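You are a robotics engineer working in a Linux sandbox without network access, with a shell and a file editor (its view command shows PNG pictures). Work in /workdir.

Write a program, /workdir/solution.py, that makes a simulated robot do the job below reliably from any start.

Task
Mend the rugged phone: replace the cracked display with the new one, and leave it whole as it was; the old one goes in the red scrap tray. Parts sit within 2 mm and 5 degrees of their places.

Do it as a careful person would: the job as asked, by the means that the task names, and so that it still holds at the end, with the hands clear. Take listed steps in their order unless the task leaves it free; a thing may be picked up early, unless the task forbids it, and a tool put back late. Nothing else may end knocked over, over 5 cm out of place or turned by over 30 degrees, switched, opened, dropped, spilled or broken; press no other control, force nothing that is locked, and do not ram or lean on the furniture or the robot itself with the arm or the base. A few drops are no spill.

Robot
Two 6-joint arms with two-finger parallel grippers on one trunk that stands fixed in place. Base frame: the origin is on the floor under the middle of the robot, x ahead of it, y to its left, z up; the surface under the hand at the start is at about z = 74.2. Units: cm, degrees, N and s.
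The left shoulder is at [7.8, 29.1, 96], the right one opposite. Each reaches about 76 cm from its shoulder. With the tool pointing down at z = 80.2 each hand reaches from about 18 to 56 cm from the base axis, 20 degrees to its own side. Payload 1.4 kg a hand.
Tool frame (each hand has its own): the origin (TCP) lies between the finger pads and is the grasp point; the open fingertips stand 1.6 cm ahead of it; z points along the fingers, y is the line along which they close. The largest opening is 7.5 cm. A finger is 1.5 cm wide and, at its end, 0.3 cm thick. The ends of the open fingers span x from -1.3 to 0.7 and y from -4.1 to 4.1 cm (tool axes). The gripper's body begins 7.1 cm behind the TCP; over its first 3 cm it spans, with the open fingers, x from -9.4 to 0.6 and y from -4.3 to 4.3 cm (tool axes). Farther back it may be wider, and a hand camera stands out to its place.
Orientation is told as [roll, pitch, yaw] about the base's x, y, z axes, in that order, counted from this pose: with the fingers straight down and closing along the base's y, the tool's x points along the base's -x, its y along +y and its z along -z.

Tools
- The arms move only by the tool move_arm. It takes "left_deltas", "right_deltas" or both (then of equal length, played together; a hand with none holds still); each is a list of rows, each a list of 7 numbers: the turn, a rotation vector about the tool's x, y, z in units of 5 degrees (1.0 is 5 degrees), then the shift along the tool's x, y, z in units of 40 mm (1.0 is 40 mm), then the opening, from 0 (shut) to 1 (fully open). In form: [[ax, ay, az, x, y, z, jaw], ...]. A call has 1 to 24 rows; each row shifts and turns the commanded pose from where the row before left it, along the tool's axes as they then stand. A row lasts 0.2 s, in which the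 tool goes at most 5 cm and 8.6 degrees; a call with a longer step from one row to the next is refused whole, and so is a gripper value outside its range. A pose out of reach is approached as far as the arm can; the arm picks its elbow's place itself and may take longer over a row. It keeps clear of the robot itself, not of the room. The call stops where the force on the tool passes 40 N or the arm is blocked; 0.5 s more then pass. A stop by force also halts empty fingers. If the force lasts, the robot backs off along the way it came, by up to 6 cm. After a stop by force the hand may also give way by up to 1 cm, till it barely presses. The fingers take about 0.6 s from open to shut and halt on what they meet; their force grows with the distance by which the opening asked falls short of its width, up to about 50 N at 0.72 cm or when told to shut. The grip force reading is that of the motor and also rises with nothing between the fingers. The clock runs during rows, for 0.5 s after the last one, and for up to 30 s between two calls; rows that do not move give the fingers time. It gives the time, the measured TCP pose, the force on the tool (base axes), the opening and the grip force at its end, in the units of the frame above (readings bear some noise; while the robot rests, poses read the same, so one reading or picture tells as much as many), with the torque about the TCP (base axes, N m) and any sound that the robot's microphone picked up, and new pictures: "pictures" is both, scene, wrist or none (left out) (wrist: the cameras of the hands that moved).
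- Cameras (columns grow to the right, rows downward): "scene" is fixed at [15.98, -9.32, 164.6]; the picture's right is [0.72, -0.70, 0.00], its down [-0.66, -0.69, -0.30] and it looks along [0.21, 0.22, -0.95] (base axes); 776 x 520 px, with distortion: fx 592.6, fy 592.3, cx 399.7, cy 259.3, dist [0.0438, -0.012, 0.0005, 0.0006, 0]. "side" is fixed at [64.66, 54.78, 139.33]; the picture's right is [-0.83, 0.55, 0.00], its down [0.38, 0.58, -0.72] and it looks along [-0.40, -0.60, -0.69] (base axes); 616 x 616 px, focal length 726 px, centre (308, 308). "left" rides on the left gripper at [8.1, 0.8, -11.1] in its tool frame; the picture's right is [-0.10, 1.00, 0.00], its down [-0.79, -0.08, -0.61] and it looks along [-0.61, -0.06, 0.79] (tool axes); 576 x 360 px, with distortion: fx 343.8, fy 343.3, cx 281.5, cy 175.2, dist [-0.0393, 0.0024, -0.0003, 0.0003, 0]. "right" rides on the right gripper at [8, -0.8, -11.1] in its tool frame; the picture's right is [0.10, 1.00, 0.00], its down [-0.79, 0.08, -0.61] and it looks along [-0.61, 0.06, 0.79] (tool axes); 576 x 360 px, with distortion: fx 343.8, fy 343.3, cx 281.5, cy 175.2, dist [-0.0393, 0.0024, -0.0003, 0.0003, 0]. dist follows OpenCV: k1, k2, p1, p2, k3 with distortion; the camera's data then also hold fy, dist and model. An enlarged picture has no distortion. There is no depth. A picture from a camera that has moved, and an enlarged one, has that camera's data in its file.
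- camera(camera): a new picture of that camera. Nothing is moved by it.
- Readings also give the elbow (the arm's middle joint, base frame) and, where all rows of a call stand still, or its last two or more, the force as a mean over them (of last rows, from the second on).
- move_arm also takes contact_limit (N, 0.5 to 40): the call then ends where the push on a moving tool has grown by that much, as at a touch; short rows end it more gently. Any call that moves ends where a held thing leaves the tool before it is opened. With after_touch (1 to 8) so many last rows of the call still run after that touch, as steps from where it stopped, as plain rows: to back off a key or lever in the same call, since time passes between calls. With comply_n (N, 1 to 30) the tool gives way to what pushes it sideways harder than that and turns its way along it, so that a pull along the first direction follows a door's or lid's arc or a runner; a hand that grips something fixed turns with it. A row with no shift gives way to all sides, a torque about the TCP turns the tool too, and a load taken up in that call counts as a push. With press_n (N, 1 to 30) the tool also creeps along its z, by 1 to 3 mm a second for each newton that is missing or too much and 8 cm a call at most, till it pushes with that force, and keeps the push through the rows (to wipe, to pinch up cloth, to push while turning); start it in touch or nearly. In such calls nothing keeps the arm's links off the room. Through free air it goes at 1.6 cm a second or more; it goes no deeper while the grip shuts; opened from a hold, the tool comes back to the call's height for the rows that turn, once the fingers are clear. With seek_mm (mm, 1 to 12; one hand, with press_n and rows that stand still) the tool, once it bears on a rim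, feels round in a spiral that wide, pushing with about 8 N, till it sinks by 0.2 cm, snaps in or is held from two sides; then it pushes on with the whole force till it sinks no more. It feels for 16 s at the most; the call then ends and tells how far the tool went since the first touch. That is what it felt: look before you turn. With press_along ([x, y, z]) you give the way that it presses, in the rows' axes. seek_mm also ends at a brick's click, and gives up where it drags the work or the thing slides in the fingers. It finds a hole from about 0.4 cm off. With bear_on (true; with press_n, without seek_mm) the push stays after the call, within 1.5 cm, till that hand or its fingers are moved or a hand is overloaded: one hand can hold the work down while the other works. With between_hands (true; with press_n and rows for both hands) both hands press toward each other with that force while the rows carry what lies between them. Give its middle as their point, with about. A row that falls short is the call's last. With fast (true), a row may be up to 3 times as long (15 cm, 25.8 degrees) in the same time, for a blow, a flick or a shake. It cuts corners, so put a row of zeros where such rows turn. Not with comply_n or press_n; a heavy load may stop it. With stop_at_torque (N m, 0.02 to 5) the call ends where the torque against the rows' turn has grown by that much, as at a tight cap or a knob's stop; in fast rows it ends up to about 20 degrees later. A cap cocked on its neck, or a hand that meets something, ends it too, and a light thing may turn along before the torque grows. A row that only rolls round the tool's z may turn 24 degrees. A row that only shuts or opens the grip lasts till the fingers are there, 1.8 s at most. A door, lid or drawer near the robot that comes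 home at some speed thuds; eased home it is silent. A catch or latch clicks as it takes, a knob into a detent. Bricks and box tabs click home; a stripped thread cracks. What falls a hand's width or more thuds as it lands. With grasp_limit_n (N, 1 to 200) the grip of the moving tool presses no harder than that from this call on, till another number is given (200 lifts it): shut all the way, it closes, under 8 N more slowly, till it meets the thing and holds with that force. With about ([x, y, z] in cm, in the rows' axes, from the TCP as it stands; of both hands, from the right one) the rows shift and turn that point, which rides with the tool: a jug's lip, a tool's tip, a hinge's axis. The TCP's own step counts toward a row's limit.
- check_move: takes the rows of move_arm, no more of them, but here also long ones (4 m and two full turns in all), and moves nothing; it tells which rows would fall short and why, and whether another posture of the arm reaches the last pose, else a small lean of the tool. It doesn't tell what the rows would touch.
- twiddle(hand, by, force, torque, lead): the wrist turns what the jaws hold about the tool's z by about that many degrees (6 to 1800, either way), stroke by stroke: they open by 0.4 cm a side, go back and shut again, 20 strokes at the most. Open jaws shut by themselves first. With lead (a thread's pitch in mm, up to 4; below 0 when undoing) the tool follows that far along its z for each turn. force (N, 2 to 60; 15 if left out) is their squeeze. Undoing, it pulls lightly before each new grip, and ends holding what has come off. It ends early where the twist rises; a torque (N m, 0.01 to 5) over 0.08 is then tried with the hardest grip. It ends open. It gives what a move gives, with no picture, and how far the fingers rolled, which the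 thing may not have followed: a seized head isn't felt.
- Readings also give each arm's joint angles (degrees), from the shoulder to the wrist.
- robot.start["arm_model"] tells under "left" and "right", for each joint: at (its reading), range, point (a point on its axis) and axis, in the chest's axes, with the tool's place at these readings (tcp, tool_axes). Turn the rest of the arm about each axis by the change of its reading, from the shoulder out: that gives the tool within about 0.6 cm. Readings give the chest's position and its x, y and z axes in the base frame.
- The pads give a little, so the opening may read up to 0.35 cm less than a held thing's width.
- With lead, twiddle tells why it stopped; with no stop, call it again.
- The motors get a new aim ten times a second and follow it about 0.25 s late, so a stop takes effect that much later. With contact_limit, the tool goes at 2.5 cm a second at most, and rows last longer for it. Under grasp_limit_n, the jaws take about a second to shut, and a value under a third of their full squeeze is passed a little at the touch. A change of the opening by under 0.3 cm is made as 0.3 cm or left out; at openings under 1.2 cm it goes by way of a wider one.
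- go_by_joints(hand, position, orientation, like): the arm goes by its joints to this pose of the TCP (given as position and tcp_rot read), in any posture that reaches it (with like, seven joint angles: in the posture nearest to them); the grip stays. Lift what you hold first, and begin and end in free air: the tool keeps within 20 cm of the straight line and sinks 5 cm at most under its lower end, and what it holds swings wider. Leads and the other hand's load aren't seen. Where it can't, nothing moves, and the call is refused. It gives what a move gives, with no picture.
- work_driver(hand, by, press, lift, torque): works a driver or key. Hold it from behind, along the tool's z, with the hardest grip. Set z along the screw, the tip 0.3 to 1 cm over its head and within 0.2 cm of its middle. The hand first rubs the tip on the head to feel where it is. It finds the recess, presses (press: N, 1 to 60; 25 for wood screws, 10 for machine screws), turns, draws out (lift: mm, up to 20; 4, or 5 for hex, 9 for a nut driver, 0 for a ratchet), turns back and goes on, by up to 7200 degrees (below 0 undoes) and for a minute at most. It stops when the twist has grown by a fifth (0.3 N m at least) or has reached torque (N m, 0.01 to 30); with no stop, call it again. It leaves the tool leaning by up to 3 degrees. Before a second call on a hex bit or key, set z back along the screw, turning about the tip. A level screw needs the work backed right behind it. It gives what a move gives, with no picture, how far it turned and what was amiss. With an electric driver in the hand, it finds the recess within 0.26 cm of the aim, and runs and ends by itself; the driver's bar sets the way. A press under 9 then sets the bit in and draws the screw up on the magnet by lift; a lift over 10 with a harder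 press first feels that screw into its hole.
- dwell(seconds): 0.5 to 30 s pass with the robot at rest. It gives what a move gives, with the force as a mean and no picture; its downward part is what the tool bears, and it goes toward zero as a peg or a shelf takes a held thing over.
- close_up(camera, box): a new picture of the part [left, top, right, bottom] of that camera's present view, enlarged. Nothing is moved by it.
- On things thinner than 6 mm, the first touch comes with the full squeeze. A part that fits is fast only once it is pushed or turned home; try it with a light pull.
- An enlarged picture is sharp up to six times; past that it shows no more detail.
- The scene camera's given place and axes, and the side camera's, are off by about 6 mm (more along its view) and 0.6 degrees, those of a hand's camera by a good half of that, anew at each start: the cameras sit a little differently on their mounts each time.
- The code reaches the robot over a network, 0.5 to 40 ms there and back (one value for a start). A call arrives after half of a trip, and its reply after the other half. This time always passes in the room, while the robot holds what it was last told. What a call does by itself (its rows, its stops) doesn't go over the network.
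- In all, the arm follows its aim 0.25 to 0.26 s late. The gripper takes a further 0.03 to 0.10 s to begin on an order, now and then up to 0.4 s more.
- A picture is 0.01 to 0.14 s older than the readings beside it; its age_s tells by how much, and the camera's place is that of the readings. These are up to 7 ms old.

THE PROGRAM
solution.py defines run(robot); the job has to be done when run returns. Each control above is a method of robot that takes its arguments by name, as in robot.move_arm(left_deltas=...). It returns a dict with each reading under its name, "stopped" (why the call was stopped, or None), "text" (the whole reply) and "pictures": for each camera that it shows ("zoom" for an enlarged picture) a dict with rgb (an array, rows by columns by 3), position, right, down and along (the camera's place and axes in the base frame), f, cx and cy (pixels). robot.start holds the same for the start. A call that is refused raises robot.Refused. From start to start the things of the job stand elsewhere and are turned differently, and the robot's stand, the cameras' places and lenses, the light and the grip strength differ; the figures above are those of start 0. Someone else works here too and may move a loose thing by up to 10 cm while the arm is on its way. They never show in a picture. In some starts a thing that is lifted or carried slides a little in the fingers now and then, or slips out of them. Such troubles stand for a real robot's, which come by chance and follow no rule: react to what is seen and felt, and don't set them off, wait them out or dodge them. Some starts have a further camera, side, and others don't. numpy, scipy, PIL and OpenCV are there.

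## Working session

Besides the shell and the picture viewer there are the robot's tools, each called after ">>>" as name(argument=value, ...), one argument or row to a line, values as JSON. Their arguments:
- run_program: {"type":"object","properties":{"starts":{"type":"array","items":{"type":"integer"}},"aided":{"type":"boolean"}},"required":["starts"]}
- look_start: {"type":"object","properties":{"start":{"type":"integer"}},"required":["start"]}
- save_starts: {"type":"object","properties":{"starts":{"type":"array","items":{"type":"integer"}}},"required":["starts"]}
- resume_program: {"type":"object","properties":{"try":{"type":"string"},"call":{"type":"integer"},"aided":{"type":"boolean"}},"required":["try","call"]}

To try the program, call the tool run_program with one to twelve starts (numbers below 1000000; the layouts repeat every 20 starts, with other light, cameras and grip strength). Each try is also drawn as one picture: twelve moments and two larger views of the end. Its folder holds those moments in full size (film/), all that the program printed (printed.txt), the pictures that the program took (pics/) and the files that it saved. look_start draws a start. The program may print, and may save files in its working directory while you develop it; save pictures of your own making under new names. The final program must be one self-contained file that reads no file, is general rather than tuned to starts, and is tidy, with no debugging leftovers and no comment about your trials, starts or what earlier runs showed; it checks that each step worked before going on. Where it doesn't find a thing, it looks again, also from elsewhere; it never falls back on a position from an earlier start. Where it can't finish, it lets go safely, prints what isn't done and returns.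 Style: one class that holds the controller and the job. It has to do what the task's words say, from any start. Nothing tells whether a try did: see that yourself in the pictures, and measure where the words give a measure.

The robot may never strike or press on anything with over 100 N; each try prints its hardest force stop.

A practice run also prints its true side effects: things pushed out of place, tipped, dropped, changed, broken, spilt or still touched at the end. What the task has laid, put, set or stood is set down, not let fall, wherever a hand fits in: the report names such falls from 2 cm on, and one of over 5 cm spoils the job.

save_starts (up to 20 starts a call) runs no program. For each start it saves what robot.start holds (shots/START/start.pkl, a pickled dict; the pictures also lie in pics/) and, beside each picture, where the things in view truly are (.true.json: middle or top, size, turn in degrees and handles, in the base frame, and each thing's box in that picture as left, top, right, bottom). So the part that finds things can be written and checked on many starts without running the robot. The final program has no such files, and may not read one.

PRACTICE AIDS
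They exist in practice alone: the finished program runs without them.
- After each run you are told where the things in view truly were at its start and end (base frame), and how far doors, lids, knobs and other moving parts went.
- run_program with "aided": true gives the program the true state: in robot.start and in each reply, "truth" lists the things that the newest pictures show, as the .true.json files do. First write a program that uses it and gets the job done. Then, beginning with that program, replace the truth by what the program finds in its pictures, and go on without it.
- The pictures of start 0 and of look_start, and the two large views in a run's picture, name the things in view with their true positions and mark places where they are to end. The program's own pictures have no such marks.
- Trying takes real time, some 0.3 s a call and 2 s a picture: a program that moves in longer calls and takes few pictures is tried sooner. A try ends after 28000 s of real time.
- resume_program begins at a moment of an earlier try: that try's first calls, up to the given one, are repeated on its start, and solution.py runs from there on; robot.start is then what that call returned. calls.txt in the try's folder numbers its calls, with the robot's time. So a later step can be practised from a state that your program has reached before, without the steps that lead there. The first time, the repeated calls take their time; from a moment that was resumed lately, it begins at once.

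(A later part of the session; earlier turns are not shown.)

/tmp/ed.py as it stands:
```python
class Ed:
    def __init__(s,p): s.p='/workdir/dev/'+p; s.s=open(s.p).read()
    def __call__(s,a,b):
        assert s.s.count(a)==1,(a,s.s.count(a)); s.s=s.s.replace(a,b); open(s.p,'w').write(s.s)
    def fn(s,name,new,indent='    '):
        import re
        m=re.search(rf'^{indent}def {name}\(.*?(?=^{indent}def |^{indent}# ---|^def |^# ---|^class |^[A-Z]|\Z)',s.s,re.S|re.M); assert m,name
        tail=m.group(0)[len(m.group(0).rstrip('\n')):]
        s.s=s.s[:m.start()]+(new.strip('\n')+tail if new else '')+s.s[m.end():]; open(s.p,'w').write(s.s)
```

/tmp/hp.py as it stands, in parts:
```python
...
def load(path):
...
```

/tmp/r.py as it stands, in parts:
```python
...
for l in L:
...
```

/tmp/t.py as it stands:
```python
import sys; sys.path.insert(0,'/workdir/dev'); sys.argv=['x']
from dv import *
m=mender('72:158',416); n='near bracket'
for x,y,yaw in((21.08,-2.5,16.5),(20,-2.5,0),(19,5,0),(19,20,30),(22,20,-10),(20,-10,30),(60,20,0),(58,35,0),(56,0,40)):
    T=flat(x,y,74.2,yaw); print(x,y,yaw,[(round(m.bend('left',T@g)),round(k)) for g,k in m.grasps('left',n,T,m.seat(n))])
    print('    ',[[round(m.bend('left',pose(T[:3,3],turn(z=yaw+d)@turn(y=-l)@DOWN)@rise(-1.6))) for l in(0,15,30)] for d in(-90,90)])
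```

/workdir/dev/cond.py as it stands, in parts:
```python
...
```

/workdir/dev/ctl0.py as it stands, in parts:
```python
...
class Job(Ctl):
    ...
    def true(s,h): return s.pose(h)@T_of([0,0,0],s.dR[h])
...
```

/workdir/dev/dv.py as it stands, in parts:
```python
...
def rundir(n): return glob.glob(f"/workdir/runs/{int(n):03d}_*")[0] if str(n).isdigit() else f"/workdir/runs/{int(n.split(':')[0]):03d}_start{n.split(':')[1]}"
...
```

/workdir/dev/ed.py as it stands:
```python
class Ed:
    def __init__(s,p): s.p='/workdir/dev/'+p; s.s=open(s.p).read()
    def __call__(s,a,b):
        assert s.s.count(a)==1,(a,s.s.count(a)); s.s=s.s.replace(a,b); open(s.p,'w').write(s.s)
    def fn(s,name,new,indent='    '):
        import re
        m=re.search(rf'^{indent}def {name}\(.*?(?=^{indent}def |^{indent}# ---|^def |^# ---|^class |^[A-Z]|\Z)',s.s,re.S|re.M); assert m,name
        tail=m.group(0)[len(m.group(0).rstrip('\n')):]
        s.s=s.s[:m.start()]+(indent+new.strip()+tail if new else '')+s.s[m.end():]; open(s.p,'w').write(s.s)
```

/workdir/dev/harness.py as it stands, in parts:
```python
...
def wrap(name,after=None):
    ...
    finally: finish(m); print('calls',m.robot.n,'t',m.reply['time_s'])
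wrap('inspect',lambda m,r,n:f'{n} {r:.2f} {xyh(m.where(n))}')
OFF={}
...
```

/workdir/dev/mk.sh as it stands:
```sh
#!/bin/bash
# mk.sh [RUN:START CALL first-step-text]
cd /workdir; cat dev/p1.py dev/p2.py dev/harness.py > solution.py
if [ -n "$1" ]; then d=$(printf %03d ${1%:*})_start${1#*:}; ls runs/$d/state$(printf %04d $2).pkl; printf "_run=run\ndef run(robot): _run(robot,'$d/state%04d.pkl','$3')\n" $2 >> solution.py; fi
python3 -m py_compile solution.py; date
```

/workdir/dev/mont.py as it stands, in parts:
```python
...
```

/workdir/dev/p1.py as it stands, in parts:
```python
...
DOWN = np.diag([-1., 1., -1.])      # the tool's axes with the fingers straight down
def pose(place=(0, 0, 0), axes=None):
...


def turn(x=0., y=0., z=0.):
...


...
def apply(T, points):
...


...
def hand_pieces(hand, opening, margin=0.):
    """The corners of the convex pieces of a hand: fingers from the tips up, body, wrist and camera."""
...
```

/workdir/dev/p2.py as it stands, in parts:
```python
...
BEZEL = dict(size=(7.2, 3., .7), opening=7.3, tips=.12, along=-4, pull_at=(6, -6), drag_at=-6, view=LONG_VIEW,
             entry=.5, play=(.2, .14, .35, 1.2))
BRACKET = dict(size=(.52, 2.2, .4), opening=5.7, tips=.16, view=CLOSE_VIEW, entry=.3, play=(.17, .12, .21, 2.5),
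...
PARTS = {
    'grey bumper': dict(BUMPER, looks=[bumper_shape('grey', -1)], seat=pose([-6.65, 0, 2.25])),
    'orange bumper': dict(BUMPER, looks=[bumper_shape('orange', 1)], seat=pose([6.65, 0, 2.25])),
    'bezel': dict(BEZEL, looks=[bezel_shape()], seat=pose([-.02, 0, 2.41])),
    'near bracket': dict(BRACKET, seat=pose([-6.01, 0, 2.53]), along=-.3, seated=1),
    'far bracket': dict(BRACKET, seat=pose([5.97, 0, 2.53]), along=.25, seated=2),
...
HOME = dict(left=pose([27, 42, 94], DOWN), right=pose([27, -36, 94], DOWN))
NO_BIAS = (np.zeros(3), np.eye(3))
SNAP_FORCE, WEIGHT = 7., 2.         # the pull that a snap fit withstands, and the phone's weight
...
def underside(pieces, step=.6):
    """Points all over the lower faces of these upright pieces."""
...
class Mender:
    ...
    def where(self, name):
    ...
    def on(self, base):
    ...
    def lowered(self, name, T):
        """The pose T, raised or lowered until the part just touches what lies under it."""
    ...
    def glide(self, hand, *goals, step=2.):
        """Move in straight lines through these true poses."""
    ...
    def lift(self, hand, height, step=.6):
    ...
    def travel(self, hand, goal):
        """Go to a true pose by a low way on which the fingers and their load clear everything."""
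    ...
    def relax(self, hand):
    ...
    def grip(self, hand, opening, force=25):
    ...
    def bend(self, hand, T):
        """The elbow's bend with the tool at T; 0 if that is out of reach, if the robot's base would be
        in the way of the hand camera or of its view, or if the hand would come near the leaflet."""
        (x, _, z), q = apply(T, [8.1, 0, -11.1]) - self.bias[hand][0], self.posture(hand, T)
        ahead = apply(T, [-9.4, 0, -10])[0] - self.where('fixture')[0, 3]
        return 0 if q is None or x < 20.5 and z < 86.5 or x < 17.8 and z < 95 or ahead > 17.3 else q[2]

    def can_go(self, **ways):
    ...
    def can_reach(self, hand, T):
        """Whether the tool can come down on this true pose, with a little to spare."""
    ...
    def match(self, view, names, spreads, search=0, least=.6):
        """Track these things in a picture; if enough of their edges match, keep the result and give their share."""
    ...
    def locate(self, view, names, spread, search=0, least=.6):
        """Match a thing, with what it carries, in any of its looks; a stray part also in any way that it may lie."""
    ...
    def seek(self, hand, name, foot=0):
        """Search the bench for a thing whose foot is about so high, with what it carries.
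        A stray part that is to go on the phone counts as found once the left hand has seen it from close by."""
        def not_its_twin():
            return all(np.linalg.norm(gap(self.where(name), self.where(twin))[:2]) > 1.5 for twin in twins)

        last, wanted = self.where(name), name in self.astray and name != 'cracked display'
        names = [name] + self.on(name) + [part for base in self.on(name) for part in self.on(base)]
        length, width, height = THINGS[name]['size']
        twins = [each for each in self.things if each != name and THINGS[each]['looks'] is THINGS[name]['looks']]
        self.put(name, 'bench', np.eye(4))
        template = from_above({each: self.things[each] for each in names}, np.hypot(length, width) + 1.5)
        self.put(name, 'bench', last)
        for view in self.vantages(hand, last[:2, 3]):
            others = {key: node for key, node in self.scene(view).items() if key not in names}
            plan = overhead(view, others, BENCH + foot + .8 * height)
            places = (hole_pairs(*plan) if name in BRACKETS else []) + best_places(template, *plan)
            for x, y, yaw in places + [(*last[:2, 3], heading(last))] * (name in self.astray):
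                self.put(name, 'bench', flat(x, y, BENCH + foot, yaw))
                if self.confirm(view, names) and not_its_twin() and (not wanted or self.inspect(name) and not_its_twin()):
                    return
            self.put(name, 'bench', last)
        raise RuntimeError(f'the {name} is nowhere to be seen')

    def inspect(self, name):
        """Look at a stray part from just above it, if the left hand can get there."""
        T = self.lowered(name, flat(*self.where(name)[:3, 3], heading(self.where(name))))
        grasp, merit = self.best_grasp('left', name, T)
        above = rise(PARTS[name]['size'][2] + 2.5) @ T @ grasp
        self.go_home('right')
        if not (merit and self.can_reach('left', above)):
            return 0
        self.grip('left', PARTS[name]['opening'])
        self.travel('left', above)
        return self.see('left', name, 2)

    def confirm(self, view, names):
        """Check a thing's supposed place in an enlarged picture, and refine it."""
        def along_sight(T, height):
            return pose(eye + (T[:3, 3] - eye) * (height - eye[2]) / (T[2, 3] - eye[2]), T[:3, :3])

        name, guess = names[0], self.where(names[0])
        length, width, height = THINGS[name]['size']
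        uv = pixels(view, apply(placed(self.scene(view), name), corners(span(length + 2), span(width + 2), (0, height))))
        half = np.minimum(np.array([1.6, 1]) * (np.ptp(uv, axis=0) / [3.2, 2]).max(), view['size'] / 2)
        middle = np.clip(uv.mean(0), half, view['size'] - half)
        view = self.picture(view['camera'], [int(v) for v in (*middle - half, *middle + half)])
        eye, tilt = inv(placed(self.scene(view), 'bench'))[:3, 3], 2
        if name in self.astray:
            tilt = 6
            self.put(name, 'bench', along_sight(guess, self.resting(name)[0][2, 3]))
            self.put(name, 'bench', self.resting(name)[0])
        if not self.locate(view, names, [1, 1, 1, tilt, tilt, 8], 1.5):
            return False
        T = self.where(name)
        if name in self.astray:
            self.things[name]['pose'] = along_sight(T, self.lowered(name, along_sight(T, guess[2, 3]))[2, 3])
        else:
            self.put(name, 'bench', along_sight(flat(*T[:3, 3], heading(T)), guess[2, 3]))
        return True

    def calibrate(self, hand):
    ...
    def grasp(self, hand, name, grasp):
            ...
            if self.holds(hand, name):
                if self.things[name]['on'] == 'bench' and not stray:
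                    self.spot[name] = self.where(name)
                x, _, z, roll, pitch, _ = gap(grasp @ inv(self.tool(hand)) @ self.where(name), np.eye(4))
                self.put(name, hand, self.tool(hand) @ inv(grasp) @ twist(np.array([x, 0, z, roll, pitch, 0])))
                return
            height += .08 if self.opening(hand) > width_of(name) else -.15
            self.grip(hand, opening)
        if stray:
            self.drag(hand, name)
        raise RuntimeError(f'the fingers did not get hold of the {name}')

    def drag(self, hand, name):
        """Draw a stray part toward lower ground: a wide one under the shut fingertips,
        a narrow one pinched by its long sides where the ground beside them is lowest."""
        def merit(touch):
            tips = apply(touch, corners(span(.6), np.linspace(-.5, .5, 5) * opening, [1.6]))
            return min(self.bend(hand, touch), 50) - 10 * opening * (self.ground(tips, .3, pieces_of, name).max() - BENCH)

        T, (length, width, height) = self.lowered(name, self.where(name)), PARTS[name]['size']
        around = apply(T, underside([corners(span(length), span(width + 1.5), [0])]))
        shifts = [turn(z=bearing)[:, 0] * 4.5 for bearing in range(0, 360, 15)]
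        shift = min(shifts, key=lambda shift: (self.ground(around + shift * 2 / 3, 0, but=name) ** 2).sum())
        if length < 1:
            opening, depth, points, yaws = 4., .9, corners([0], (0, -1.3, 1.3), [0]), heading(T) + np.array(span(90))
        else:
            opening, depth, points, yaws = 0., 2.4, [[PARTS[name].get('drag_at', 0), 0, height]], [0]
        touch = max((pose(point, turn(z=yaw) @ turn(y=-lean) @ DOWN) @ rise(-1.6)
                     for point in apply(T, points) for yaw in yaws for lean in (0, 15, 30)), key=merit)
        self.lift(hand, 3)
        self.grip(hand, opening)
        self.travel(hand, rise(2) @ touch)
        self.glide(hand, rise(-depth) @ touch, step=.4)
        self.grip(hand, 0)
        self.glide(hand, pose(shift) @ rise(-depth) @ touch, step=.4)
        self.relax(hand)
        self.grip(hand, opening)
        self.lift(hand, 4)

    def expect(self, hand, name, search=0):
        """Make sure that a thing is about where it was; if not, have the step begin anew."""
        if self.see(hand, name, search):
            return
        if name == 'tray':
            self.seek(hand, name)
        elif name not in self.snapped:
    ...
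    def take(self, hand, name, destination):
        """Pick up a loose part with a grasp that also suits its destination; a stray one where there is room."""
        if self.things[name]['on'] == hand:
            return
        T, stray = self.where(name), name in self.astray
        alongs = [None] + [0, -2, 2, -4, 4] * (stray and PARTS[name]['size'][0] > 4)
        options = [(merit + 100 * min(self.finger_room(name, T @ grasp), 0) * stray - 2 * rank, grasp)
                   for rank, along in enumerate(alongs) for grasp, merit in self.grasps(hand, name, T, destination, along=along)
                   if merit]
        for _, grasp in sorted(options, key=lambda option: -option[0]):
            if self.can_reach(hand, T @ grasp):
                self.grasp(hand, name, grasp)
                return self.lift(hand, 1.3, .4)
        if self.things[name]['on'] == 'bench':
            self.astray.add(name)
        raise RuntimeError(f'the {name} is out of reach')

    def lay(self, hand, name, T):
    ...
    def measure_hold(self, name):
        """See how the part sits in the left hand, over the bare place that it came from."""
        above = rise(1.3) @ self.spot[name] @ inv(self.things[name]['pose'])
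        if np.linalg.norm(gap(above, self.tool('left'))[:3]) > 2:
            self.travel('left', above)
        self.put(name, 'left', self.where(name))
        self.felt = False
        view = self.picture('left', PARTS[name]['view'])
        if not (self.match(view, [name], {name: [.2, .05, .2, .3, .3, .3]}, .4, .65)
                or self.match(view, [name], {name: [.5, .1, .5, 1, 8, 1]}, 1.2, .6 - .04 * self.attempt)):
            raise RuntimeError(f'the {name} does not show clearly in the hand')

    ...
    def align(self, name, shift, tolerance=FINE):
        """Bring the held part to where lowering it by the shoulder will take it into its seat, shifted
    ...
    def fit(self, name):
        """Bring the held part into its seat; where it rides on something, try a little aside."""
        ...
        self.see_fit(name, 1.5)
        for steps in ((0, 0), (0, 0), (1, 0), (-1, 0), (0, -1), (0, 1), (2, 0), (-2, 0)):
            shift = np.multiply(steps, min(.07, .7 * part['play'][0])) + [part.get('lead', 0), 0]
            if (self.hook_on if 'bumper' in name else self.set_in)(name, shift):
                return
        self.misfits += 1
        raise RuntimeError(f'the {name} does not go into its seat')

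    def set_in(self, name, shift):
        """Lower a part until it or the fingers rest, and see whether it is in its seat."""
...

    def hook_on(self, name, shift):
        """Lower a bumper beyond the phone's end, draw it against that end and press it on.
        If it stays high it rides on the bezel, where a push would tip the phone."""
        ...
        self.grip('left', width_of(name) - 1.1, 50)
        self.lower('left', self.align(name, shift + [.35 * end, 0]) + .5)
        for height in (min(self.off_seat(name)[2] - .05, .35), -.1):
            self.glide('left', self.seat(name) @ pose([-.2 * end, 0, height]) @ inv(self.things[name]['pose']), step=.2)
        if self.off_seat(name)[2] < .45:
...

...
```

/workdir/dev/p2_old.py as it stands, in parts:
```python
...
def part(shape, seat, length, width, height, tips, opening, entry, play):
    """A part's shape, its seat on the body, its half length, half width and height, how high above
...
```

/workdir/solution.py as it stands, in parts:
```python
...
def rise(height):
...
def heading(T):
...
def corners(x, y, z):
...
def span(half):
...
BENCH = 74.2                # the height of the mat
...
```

```bash
cd /workdir; cat > /tmp/lf.py <<'EOF'
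import sys; sys.path.insert(0,'/workdir/dev'); args=sys.argv[1:]; sys.argv=['x']
from dv import *
for run,x0 in zip(args[::2],args[1::2]):
    L=pickle.load(open(rundir(run)+'/log.pkl','rb'))['calls']; out=[]
    for c in L:
        r=c['rep']
        for h in HOME:
            T=pose(r[h+'_position'],turn(*r[h+'_tcp_rot'])@DOWN)
            P=apply(T,np.concatenate(hand_pieces(h,r[h+'_gripper_width'])))
            d=P[:,0]-float(x0)-(P[:,2]-87.5)*.3; i=d.argmax()
            out.append((d[i],c['n'],h,P[i],r[h+'_tcp_rot']))
    out.sort(key=lambda o:-o[0]); seen=[]
    print(run)
    for o in out:
        if all(abs(o[1]-s)>8 for s in seen): seen.append(o[1]); print('  ',round(o[0],1),*o[1:])
        if len(seen)>5: break
EOF
python3 /tmp/lf.py 72:149 59.9 72:158 59.9; grep "=====" runs/072_start149/dev.txt; python3 - <<'EOF'
import json
j=json.load(open('/workdir/shots/9/pics/000_scene.true.json')) if __import__('os').path.exists('/workdir/shots/9/pics/000_scene.true.json') else None
print([t for t in (j if isinstance(j,list) else j['things']) if 'leaf' in t['name']] if j else __import__('glob').glob('/workdir/shots/9/*'))
EOF
```

```text
72:149
   -3.9 658 left [54.73 -2.74 83.4 ] [-3.1, -3.7, 4.3]
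   -4.2 146 left [54.49 -2.41 83.37] [-3.0, -3.8, 3.7]
   -4.7 705 left [54.04 19.33 83.56] [-2.9, -4.1, 3.8]
   -5.0 667 left [54.57 -2.46 86.45] [-1.7, -4.6, 3.4]
   -5.3 117 left [54.07  7.3  85.81] [-2.3, -4.6, 3.4]
   -5.4 689 left [53.73  7.56 84.95] [-0.8, -5.2, 3.4]
72:158
   -5.8 196 left [52.68 32.95 82.66] [-1.4, -4.8, 0.2]
   -6.2 112 left [53.32 -3.46 86.23] [-2.0, -6.3, 1.2]
   -6.3 238 left [53.02 10.   85.4 ] [-2.3, -4.2, 0.7]
   -6.3 121 left [53.26 -3.03 86.27] [-1.8, -6.4, 1.1]
   -6.3 171 left [53.02 -3.64 85.7 ] [-1.6, -4.5, 1.0]
   -6.4 181 left [52.9  -3.01 85.59] [-0.8, -4.9, 0.6]
[0] ===== find_phone t=0
[6] ===== find_others t=6
[10] ===== get_ready right t=6
[16] ===== get_ready left t=24
[23] ===== keep_room t=33
[33] =====  grey bumper t=33
[91] =====  orange bumper t=146
[150] =====  bezel t=236
[213] =====  near bracket t=340
[237] =====  far bracket t=367
[265] ===== scrap cracked display t=398
[293] =====  new display t=427
[349] =====  far bracket t=474
[430] =====  near bracket t=542
[486] =====  bezel t=588
[647] =====  orange bumper t=742
[694] =====  grey bumper t=785
[737] ===== withdraw t=826
[{'name': 'leaflet', 'centre': [59.9, 18.3, 87.5], 'size': [42.0, 19.3, 26.5], 'yaw': -87.0, 'tilt': 0, 'foot_top_z': [74.2, 100.7], 'box': [343, 301, 759, 530]}]
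```

View /workdir/runs/072_start149/film.png

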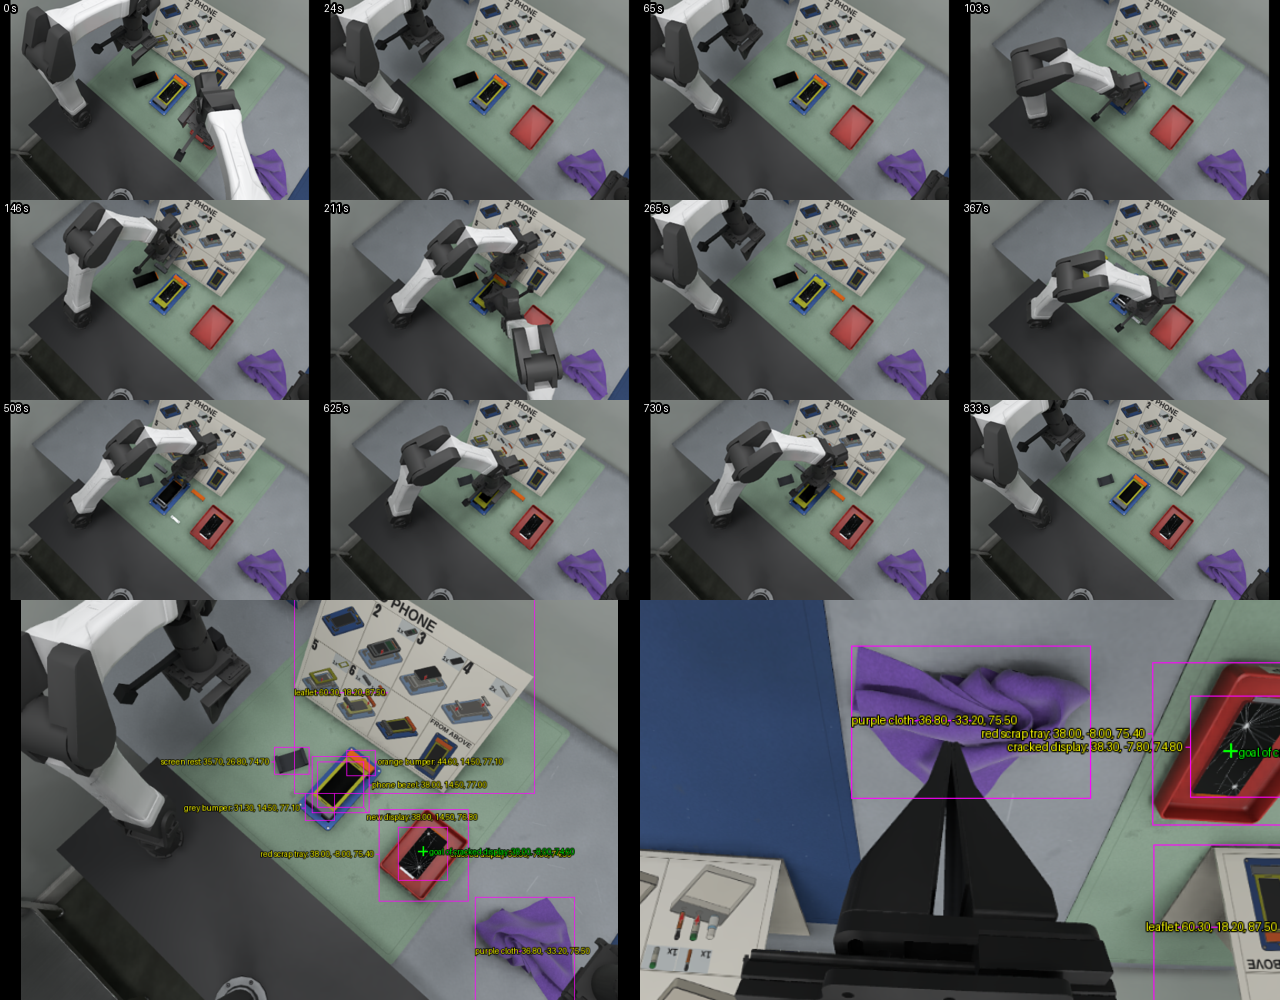

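```bash
cd /workdir/dev; cat > e56.py <<'EOF'
from ed import Ed
e=Ed('p2.py')
e("""        ahead = apply(T, [-9.4, 0, -10])[0] - self.where('fixture')[0, 3]
        return 0 if q is None or x < 20.5 and z < 86.5 or x < 17.8 and z < 95 or ahead > 17.3 else q[2]
""","""        body = apply(T, corners([-9.4], span(4.3), [-7.1])) - self.where('fixture')[:3, 3]
        ahead = (body[:, 0] - .36 * body[:, 2]).max()
        return 0 if q is None or x < 20.5 and z < 86.5 or x < 17.8 and z < 95 or ahead > 12.5 else q[2]
""")
e("""        if not (self.match(view, [name], {name: [.2, .05, .2, .3, .3, .3]}, .4, .65)
""","""        slid = .05 if 'bumper' in name else .2      # the fingers hide what would tell a bumper's distance
        if not (self.match(view, [name], {name: [slid, .05, slid, .3, .3, .3]}, .4, .65)
""")
e("""        for steps in ((0, 0), (0, 0), (1, 0), (-1, 0), (0, -1), (0, 1), (2, 0), (-2, 0)):
            shift = np.multiply(steps, min(.07, .7 * part['play'][0])) + [part.get('lead', 0), 0]
            if (self.hook_on if 'bumper' in name else self.set_in)(name, shift):
                return
        self.misfits += 1
        raise RuntimeError(f'the {name} does not go into its seat')
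""","""        if 'bumper' in name:
            tries = (self.hook_on(name, *ways) for ways in ((.35, .25), (.35, .45), (.55, .65), (.7, .1), (.2, .85)))
        else:
            steps = np.array([(0, 0), (0, 0), (1, 0), (-1, 0), (0, -1), (0, 1), (2, 0), (-2, 0)])
            tries = (self.set_in(name, shift) for shift in steps * min(.07, .7 * part['play'][0]) + [part['lead'], 0])
        if not any(tries):
            self.misfits += 1
            raise RuntimeError(f'the {name} does not go into its seat')
""")
e("entry=.5, play=(.2, .14, .35, 1.2))","entry=.5, lead=0, play=(.2, .14, .35, 1.2))")
e("""    def hook_on(self, name, shift):
        \"\"\"Lower a bumper beyond the phone's end, draw it against that end and press it on.""",
"""    def hook_on(self, name, beyond, draw):
        \"\"\"Lower a bumper so far beyond its seat, draw it so far back against the phone's end and press it on.""")
e("self.align(name, shift + [.35 * end, 0]) + .5)","self.align(name, (beyond * end, 0)) + .5)")
e("pose([-.2 * end, 0, height])","pose([-draw * end, 0, height])")
e.fn('drag','''def drag(self, hand, name):
        """Draw a stray part toward lower ground and easier reach: a wide one under the shut fingertips,
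        a narrow one pinched by its long sides where the ground beside them is lowest."""
        def effort(shift):
            ground = self.ground(around + shift * 2 / 3, 0, but=name)
            return (ground ** 2).sum() + np.linalg.norm(T[:2, 3] + shift[:2] - EASY_REACH)

        def merit(touch):
            tips = apply(touch, corners(span(.6), np.linspace(-.5, .5, 5) * opening, [1.6]))
            return min(self.bend(hand, touch), 50) - 10 * opening * (self.ground(tips, .3, pieces_of, name).max() - BENCH)

        T, (length, width, height) = self.lowered(name, self.where(name)), PARTS[name]['size']
        around = apply(T, underside([corners(span(length), span(width + 1.5), [0])]))
        shift = min((turn(z=bearing)[:, 0] * 4.5 for bearing in range(0, 360, 15)), key=effort)
        if length < 1:
            opening, depth, points = 4., .9, corners([0], (0, -1.3, 1.3), [0])
            yaws = heading(T) + np.array([-90, 90, -110, 110, -70, 70])
        else:
            opening, depth, points, yaws = 0., 2.4, [[PARTS[name].get('drag_at', 0), 0, height]], [0, -70]
        touch = max((pose(point, turn(z=yaw) @ turn(y=-lean) @ DOWN) @ rise(-1.6)
                     for yaw in yaws for point in apply(T, points) for lean in (0, 15, 30)), key=merit)
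        if not self.bend(hand, touch):
            return
        self.lift(hand, 3)
        self.grip(hand, opening)
        self.travel(hand, rise(2) @ touch)
        self.glide(hand, rise(-depth) @ touch, step=.4)
        self.grip(hand, 0)
        self.glide(hand, pose(shift) @ rise(-depth) @ touch, step=.4)
        self.relax(hand)
        self.grip(hand, opening)
        self.lift(hand, 4)
''')
e("""        if self.things[name]['on'] == 'bench':
            self.astray.add(name)
        raise RuntimeError(f'the {name} is out of reach')
""","""        if stray:
            self.drag(hand, name)
        elif self.things[name]['on'] == 'bench':
            self.astray.add(name)
        raise RuntimeError(f'the {name} is out of reach')
""")
e("""NO_BIAS = ""","""EASY_REACH = (45, 18)
NO_BIAS = """)
e("""        A stray part that is to go on the phone counts as found once the left hand has seen it from close by.\"\"\"
""","""        A stray part that is to go on the phone counts as found once the left hand has seen it from close by,
        or if it shows very clearly in a place where that hand cannot look at it.\"\"\"
""")
e("""                if self.confirm(view, names) and not_its_twin() and (not wanted or self.inspect(name) and not_its_twin()):
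                    return
""","""                share = self.confirm(view, names)
                if share and not_its_twin() and (not wanted or self.inspect(name, share > .9) and not_its_twin()):
                    return
""")
e("""    def inspect(self, name):
        \"\"\"Look at a stray part from just above it, if the left hand can get there.\"\"\"""","""    def inspect(self, name, trusted):
        \"\"\"Look at a stray part from just above it, if the left hand can get there.\"\"\"""")
e("""self.can_reach('left', above)):
            return 0
""","""self.can_reach('left', above)):
            return trusted
""")
e("""        \"\"\"Check a thing's supposed place in an enlarged picture, and refine it.\"\"\"""",
"""        \"\"\"Check a thing's supposed place in an enlarged picture and refine it; gives the share of edges that match.\"\"\"""")
e("""        if not self.locate(view, names, [1, 1, 1, tilt, tilt, 8], 1.5):
            return False
        T = self.where(name)
""","""        share = self.locate(view, names, [1, 1, 1, tilt, tilt, 8], 1.5)
        T = self.where(name)
""")
e("""heading(T)), guess[2, 3]))
        return True
""","""heading(T)), guess[2, 3]))
        return share
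""")
s=open('harness.py').read().replace("wrap('inspect',lambda m,r,n:","wrap('inspect',lambda m,r,n,t:"); open('harness.py','w').write(s)
EOF
PYTHONPATH=. python3 e56.py; cd ..; dev/mk.sh 72:158 416 "fit the near"; cat >> solution.py <<'EOF'
STOP=lambda step,a,m: a and a[0]=='bezel'
EOF
python3 -m py_compile solution.py
```

```text
runs/072_start158/state0416.pkl
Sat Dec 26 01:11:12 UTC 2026
```

>>> resume_program(
  try="072_start158",
  call=416,
  aided=true,
)

```text
start 158: the program ran to its end; ended at 740 s after 162 calls; force stops 0; side effects: none; picture: runs/073_start158/film.png
truly, at the start (base frame, cm): rugged phone body middle [38.0, 4.5, 76.3], turned -90.0 degrees; new display middle [27.8, 15.9, 75.5], turned -53.0 degrees; phone bezel middle [38.0, 4.5, 77.0], turned -90.0 degrees; orange bumper middle [44.6, 4.5, 77.1], turned -90.0 degrees; grey bumper middle [31.4, 4.5, 77.1], turned -90.0 degrees; cracked display middle [38.0, 4.5, 76.8], turned -90.0 degrees; scrap top [38.0, -18.0, 74.6], turned -90.0 degrees; screen rest middle [27.8, 15.9, 74.7], turned -56.0 degrees; red scrap tray middle [38.0, -18.0, 75.4], turned -90.0 degrees; leaflet middle [59.9, 3.2, 87.5], turned -88.0 degrees; purple cloth middle [36.8, -43.2, 75.5], its own corners [[40.0, -36.5, 74.2], [33.7, -41.9, 74.1], [31.2, -53.6, 74.1], [47.6, -42.1, 74.1]], 25% lying open
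truly, at the end (base frame, cm): rugged phone body middle [38.0, 4.5, 76.3], turned -90.0 degrees; new display middle [38.0, 4.6, 76.8], turned -90.0 degrees; display bracket middle [43.9, 4.6, 76.9], turned -90.0 degrees; display bracket middle [22.1, -3.3, 74.4], turned -71.0 degrees; phone bezel middle [37.6, 26.6, 74.5], turned -90.0 degrees; orange bumper middle [37.2, 16.4, 74.9], turned -90.0 degrees; grey bumper middle [41.4, 16.0, 74.9], turned -89.0 degrees; cracked display middle [38.7, -18.1, 74.8], turned -90.0 degrees; scrap top [38.0, -18.0, 74.6], turned -90.0 degrees; purple cloth middle [36.8, -43.2, 75.5], its own corners [[40.0, -36.5, 74.2], [33.7, -41.9, 74.1], [31.2, -53.6, 74.1], [47.6, -42.1, 74.1]], 25% lying open; red scrap tray middle [38.0, -18.0, 75.4], turned -90.0 degrees; screen rest middle [27.8, 15.9, 74.7], turned -56.0 degrees
Trouble: the near bracket was not where it had been.
Trouble: a pose was out of reach of the left arm.
Trouble: a pose was out of reach of the left arm.
Trouble: a pose was out of reach of the left arm.
Trouble: a pose was out of reach of the left arm.
Trouble: a pose was out of reach of the left arm.
Trouble: a pose was out of reach of the left arm.
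Trouble: a pose was out of reach of the left arm.
Trouble: a pose was out of reach of the left arm.
416 near bracket FAILED 8; 573 ok ; Not done: fit the near bracket, fit the bezel, fit the orange bumper, fit the grey bumper.
calls 578 t 740.1
```

```bash
cd /workdir; python3 dev/cond.py 73:158 416 460 .3; python3 dev/r.py 73:158 432 445 left | cut -c1-200; python3 - <<'EOF'
import pickle
s=pickle.load(open('/workdir/shots/0/start.pkl','rb')); print(s['arm_model']['left']['range'])
EOF
```

```text
432 535.2 ['hand', 'position', 'orientation', 'like'] 
      l [21.71, -4.54, 79.44] [-1.5, 15.7, 19.5] F [-1.7, 3.7, 0.2] w 5.71 0.1
434 537.2 l6 sum[ 2.67 -1.97  1.51  0.78 -0.86 -4.86] 
      l [21.79, -4.51, 82.53] [-1.7, 15.5, 19.3] F [-0.3, 0.6, -2.1] w 5.71 0.0
435 539.0 l3 sum[0. 0. 0. 0. 0. 0.] 
      l [21.8, -4.55, 82.7] [-1.7, 15.5, 19.3] F [-0.7, -0.2, -2.0] w 4.0 0.0
436 542.9 l17 sum[-10.38 -14.58  91.45  -0.38   0.19   4.69] 
      l [20.99, -4.74, 78.44] [-2.3, -4.2, -70.6] F [2.3, -4.3, -1.2] w 4.0 0.0
437 543.6 ['hand', 'position', 'orientation', 'like'] 
      l [21.0, -4.75, 78.44] [-2.2, -4.2, -70.8] F [2.3, -3.8, -0.9] w 4.0 0.2
438 544.3 l9 sum[ 1.06  3.26 -1.52  1.51  0.07  4.83] 
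      l [20.95, -4.69, 78.16] [-2.3, -4.3, -70.8] F [-0.6, 0.4, 0.8] w 4.0 0.0
439 545.1 ['hand', 'position', 'orientation', 'like'] 
      l [20.97, -4.67, 78.15] [-2.3, -4.3, -70.7] F [0.3, 0.9, 0.8] w 4.0 0.2
440 545.8 ['hand', 'position', 'orientation', 'like'] 
      l [20.98, -4.66, 78.16] [-2.3, -4.3, -70.7] F [0.3, 0.0, 0.3] w 4.0 0.1
441 546.5 l1 sum[ 0.01 -0.36 -0.11 -0.1   0.05 -0.19] 
      l [21.0, -4.59, 78.18] [-2.3, -4.3, -70.6] F [-0.2, 1.2, -0.7] w 4.0 0.1
442 549.2 l11 sum[-0.21 -1.75 -0.06 -1.17 -0.21 -7.  ] 
      l [21.07, -4.61, 84.01] [-2.3, -4.3, -70.7] F [0.0, -0.7, -2.0] w 4.0 0.2
443 549.9 r1 sum[ 0.11 -0.37  0.08 -0.08 -0.03 -0.1 ] 
      l [21.07, -4.6, 84.02] [-2.3, -4.3, -70.7] F [0.0, 0.4, -1.9] w 4.0 0.0
444 553.9 l17 sum[ -4.69  -0.5  -71.01  20.34  35.9  -12.73] 
      l [26.89, 39.56, 94.41] [-2.3, -3.9, 1.2] F [-2.9, -2.0, -2.1] w 4.0 0.0
445 554.6 ['hand', 'position', 'orientation', 'like'] 
      l [26.86, 39.54, 94.42] [-2.5, -3.8, 1.1] F [-1.6, -2.4, -1.3] w 4.0 0.0
[[-148.0, 173.0], [-88.0, 118.0], [0.0, 0.0], [2.0, 175.0], [-88.0, 88.0], [2.0, 178.0], [-118.0, 118.0]]Traceback (most recent call last):
  File "/workdir/dev/cond.py", line 5, in <module>
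    n=int(l[1:l.index(']')])
ValueError: invalid literal for int() with base 10: 'ight_position: [27.3, -36.4, 94.67'
```

```bash
cd /workdir; sed -i 's/^    n=int(l\[1:l.index/    if not re.match(r"\\[\\d+\\]",l): continue\n    n=int(l[1:l.index/' dev/cond.py; grep -v " see " runs/073_start158/dev.txt | grep -v TRUTH | head -30 | cut -c1-300; grep -n "^438\|^ *438" runs/073_start158/calls.txt | cut -c1-400; python3 - <<'EOF'
import pickle
L=pickle.load(open('/workdir/runs/073_start158/log.pkl','rb'))['calls']
for c in L:
    if c['n'] in (437,438): print(c['rep']['left_joint angles'],c['rep']['left_elbow'])
EOF
```

```text
[416] =====  near bracket t=515
[422]   lose near bracket [30.54 -3.7  74.2   0.16]
[422] TROUBLE in expect the near bracket was not where it had been
[433]   inspect near bracket 0.95 [21.1  -2.55 73.84 18.2 ]
[433]   seek near bracket [21.1  -2.55 73.84 18.2 ] tilt [-0.62  4.79]
[438] REACH as the arm can: row 1 (row 1: the arm would meet the robot's body; short by 0.5 cm and 1.0 degrees)
right_position: [27.3, -36.4, 94.67]
right_tcp_rot
[440] TROUBLE in command a pose was out of reach of the left arm
[452]   inspect near bracket 1.00 [21.04 -2.54 73.84 18.17]
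[452]   seek near bracket [21.04 -2.54 73.84 18.17] tilt [-0.27  5.65]
[457] REACH as the arm can: row 1 (row 1: the arm would meet the robot's body; short by 1.5 cm and 2.0 degrees)
right_position: [27.32, -36.4, 94.69]
right_tcp_ro
[459] TROUBLE in command a pose was out of reach of the left arm
[471]   inspect near bracket 0.97 [21.05 -2.57 73.86 18.13]
[471]   seek near bracket [21.05 -2.57 73.86 18.13] tilt [-0.58  5.7 ]
[476] REACH as the arm can: row 1 (row 1: the arm would meet the robot's body; short by 0.7 cm and 1.0 degrees)
right_position: [27.32, -36.4, 94.7]
right_tcp_rot
[478] TROUBLE in command a pose was out of reach of the left arm
[490]   inspect near bracket 0.97 [21.06 -2.57 73.83 17.82]
[490]   seek near bracket [21.06 -2.57 73.83 17.82] tilt [-2.59  6.06]
[495] REACH as the arm can: row 1 (row 1: the arm would meet the robot's body; short by 1.9 cm and 3.0 degrees)
right_position: [27.33, -36.41, 94.72]
right_tcp_r
[497] TROUBLE in command a pose was out of reach of the left arm
[509]   inspect near bracket 0.96 [21.05 -2.57 73.86 18.04]
[509]   seek near bracket [21.05 -2.57 73.86 18.04] tilt [-0.7   6.07]
[514] REACH as the arm can: row 1 (row 1: the arm would meet the robot's body; short by 1.1 cm and 2.0 degrees)
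438:438 544.3 s move_arm
[66.1, 40.5, 0.0, 95.3, 40.2, 87.4, -4.7] [13.79, 12.5, 116.1]
[66.1, 40.6, 0.0, 95.8, 39.5, 87.3, -4.7] [13.77, 12.5, 116.0]
```

```bash
cd /workdir/dev; cat > e57.py <<'EOF'
from ed import Ed
e=Ed('p2.py')
e("for lean in range(-20, 31, 5):","for lean in range(-25, 31, 5):")
e("""            return min(self.bend(hand, touch), 50) - 10 * opening * (self.ground(tips, .3, pieces_of, name).max() - BENCH)
""","""            ground = self.ground(tips, .3, pieces_of, name).max() - BENCH
            return min(self.bend(hand, touch), 50) - 10 * opening * ground - 20 * abs(touch[2, 1])
""")
e("""        touch = max((pose(point, turn(z=yaw) @ turn(y=-lean) @ DOWN) @ rise(-1.6)
                     for yaw in yaws for point in apply(T, points) for lean in (0, 15, 30)), key=merit)
        if not self.bend(hand, touch):
            return
""","""        touches = [pose(point, turn(roll, -lean, yaw) @ DOWN) @ rise(-1.6)
                   for yaw, point, lean, roll in itertools.product(yaws, apply(T, points), (0, 15, 30), (0, -20, 20))]
        touch = next((T for T in sorted(touches, key=merit, reverse=True)
                      if self.bend(hand, T) and self.can_reach(hand, rise(.7 - depth) @ T)), None)
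        if touch is None:
            return
""")
EOF
PYTHONPATH=. python3 e57.py; cd ..; python3 /tmp/t.py | grep -v "^  "; dev/mk.sh 72:158 416 "fit the near"; cat >> solution.py <<'EOF'
STOP=lambda step,a,m: a and a[0]=='bezel'
EOF
python3 -m py_compile solution.py
```

```text
21.08 -2.5 16.5 [(97, 33), (0, 0), (0, 0), (0, 0), (0, 0), (0, 0), (0, 0), (0, 0), (0, 0), (0, 0), (0, 0), (0, 0)]
20 -2.5 0 [(0, 0), (0, 0), (0, 0), (0, 0), (0, 0), (0, 0), (0, 0), (0, 0), (0, 0), (0, 0), (0, 0), (0, 0)]
19 5 0 [(0, 0), (0, 0), (0, 0), (0, 0), (0, 0), (0, 0), (0, 0), (0, 0), (0, 0), (0, 0), (0, 0), (0, 0)]
19 20 30 [(0, 0), (0, 0), (0, 0), (0, 0), (0, 0), (0, 0), (0, 0), (0, 0), (0, 0), (0, 0), (0, 0), (0, 0)]
22 20 -10 [(123, 33), (128, 38), (0, 0), (0, 0), (0, 0), (0, 0), (0, 0), (0, 0), (0, 0), (0, 0), (0, 0), (0, 0)]
20 -10 30 [(89, 33), (0, 0), (0, 0), (0, 0), (0, 0), (0, 0), (0, 0), (0, 0), (0, 0), (0, 0), (0, 0), (0, 0)]
60 20 0 [(0, 0), (0, 0), (0, 0), (0, 0), (0, 0), (0, 0), (0, 0), (0, 0), (0, 0), (0, 0), (0, 0), (0, 0)]
58 35 0 [(0, 0), (0, 0), (0, 0), (0, 0), (0, 0), (0, 0), (0, 0), (0, 0), (0, 0), (0, 0), (0, 0), (0, 0)]
56 0 40 [(0, 0), (0, 0), (0, 0), (0, 0), (0, 0), (0, 0), (0, 0), (0, 0), (0, 0), (0, 0), (0, 0), (0, 0)]
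runs/072_start158/state0416.pkl
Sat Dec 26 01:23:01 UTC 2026
```

```bash
cd /workdir; ls; python3 -m py_compile solution.py && echo ok; tail -5 solution.py; wc -l dev/p1.py dev/p2.py
```

```text
__pycache__
dev
pics
runs
shots
solution.py
start0
ok
    m.put(name,'bench',flat(x,T[1,3]-8,BENCH,0)); m.spot[name]=m.where(name); note('OFFMAT',name,xyh(T))
Mender.park=park
_run=run
def run(robot): _run(robot,'072_start158/state0416.pkl','fit the near')
STOP=lambda step,a,m: a and a[0]=='bezel'
  637 dev/p1.py
 1241 dev/p2.py
 1878 total
```

>>> resume_program(
  try="072_start158",
  call=416,
  aided=true,
)

```text
start 158: the program ran to its end; ended at 597 s after 79 calls; force stops 0; side effects: none; picture: runs/074_start158/film.png
truly, at the start (base frame, cm): rugged phone body middle [38.0, 4.5, 76.3], turned -90.0 degrees; new display middle [27.8, 15.9, 75.5], turned -53.0 degrees; phone bezel middle [38.0, 4.5, 77.0], turned -90.0 degrees; orange bumper middle [44.6, 4.5, 77.1], turned -90.0 degrees; grey bumper middle [31.4, 4.5, 77.1], turned -90.0 degrees; cracked display middle [38.0, 4.5, 76.8], turned -90.0 degrees; scrap top [38.0, -18.0, 74.6], turned -90.0 degrees; screen rest middle [27.8, 15.9, 74.7], turned -56.0 degrees; red scrap tray middle [38.0, -18.0, 75.4], turned -90.0 degrees; leaflet middle [59.9, 3.2, 87.5], turned -88.0 degrees; purple cloth middle [36.8, -43.2, 75.5], its own corners [[40.0, -36.5, 74.2], [33.7, -41.9, 74.1], [31.2, -53.6, 74.1], [47.6, -42.1, 74.1]], 25% lying open
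truly, at the end (base frame, cm): rugged phone body middle [38.0, 4.5, 76.3], turned -90.0 degrees; new display middle [38.0, 4.6, 76.8], turned -90.0 degrees; display bracket middle [43.9, 4.6, 76.9], turned -90.0 degrees; display bracket middle [31.9, 4.6, 76.9], turned -90.0 degrees; phone bezel middle [37.6, 26.6, 74.5], turned -90.0 degrees; orange bumper middle [37.2, 16.4, 74.9], turned -90.0 degrees; grey bumper middle [41.4, 16.0, 74.9], turned -89.0 degrees; cracked display middle [38.7, -18.1, 74.8], turned -90.0 degrees; scrap top [38.0, -18.0, 74.6], turned -90.0 degrees; screen rest middle [27.8, 15.9, 74.7], turned -56.0 degrees; purple cloth middle [36.8, -43.2, 75.5], its own corners [[40.0, -36.5, 74.2], [33.7, -41.9, 74.1], [31.2, -53.6, 74.1], [47.6, -42.1, 74.1]], 25% lying open; red scrap tray middle [38.0, -18.0, 75.4], turned -90.0 degrees; leaflet middle [59.9, 3.2, 87.5], turned -88.0 degrees
Trouble: the near bracket was not where it had been.
416 near bracket ok 1; calls 495 t 596.9
```

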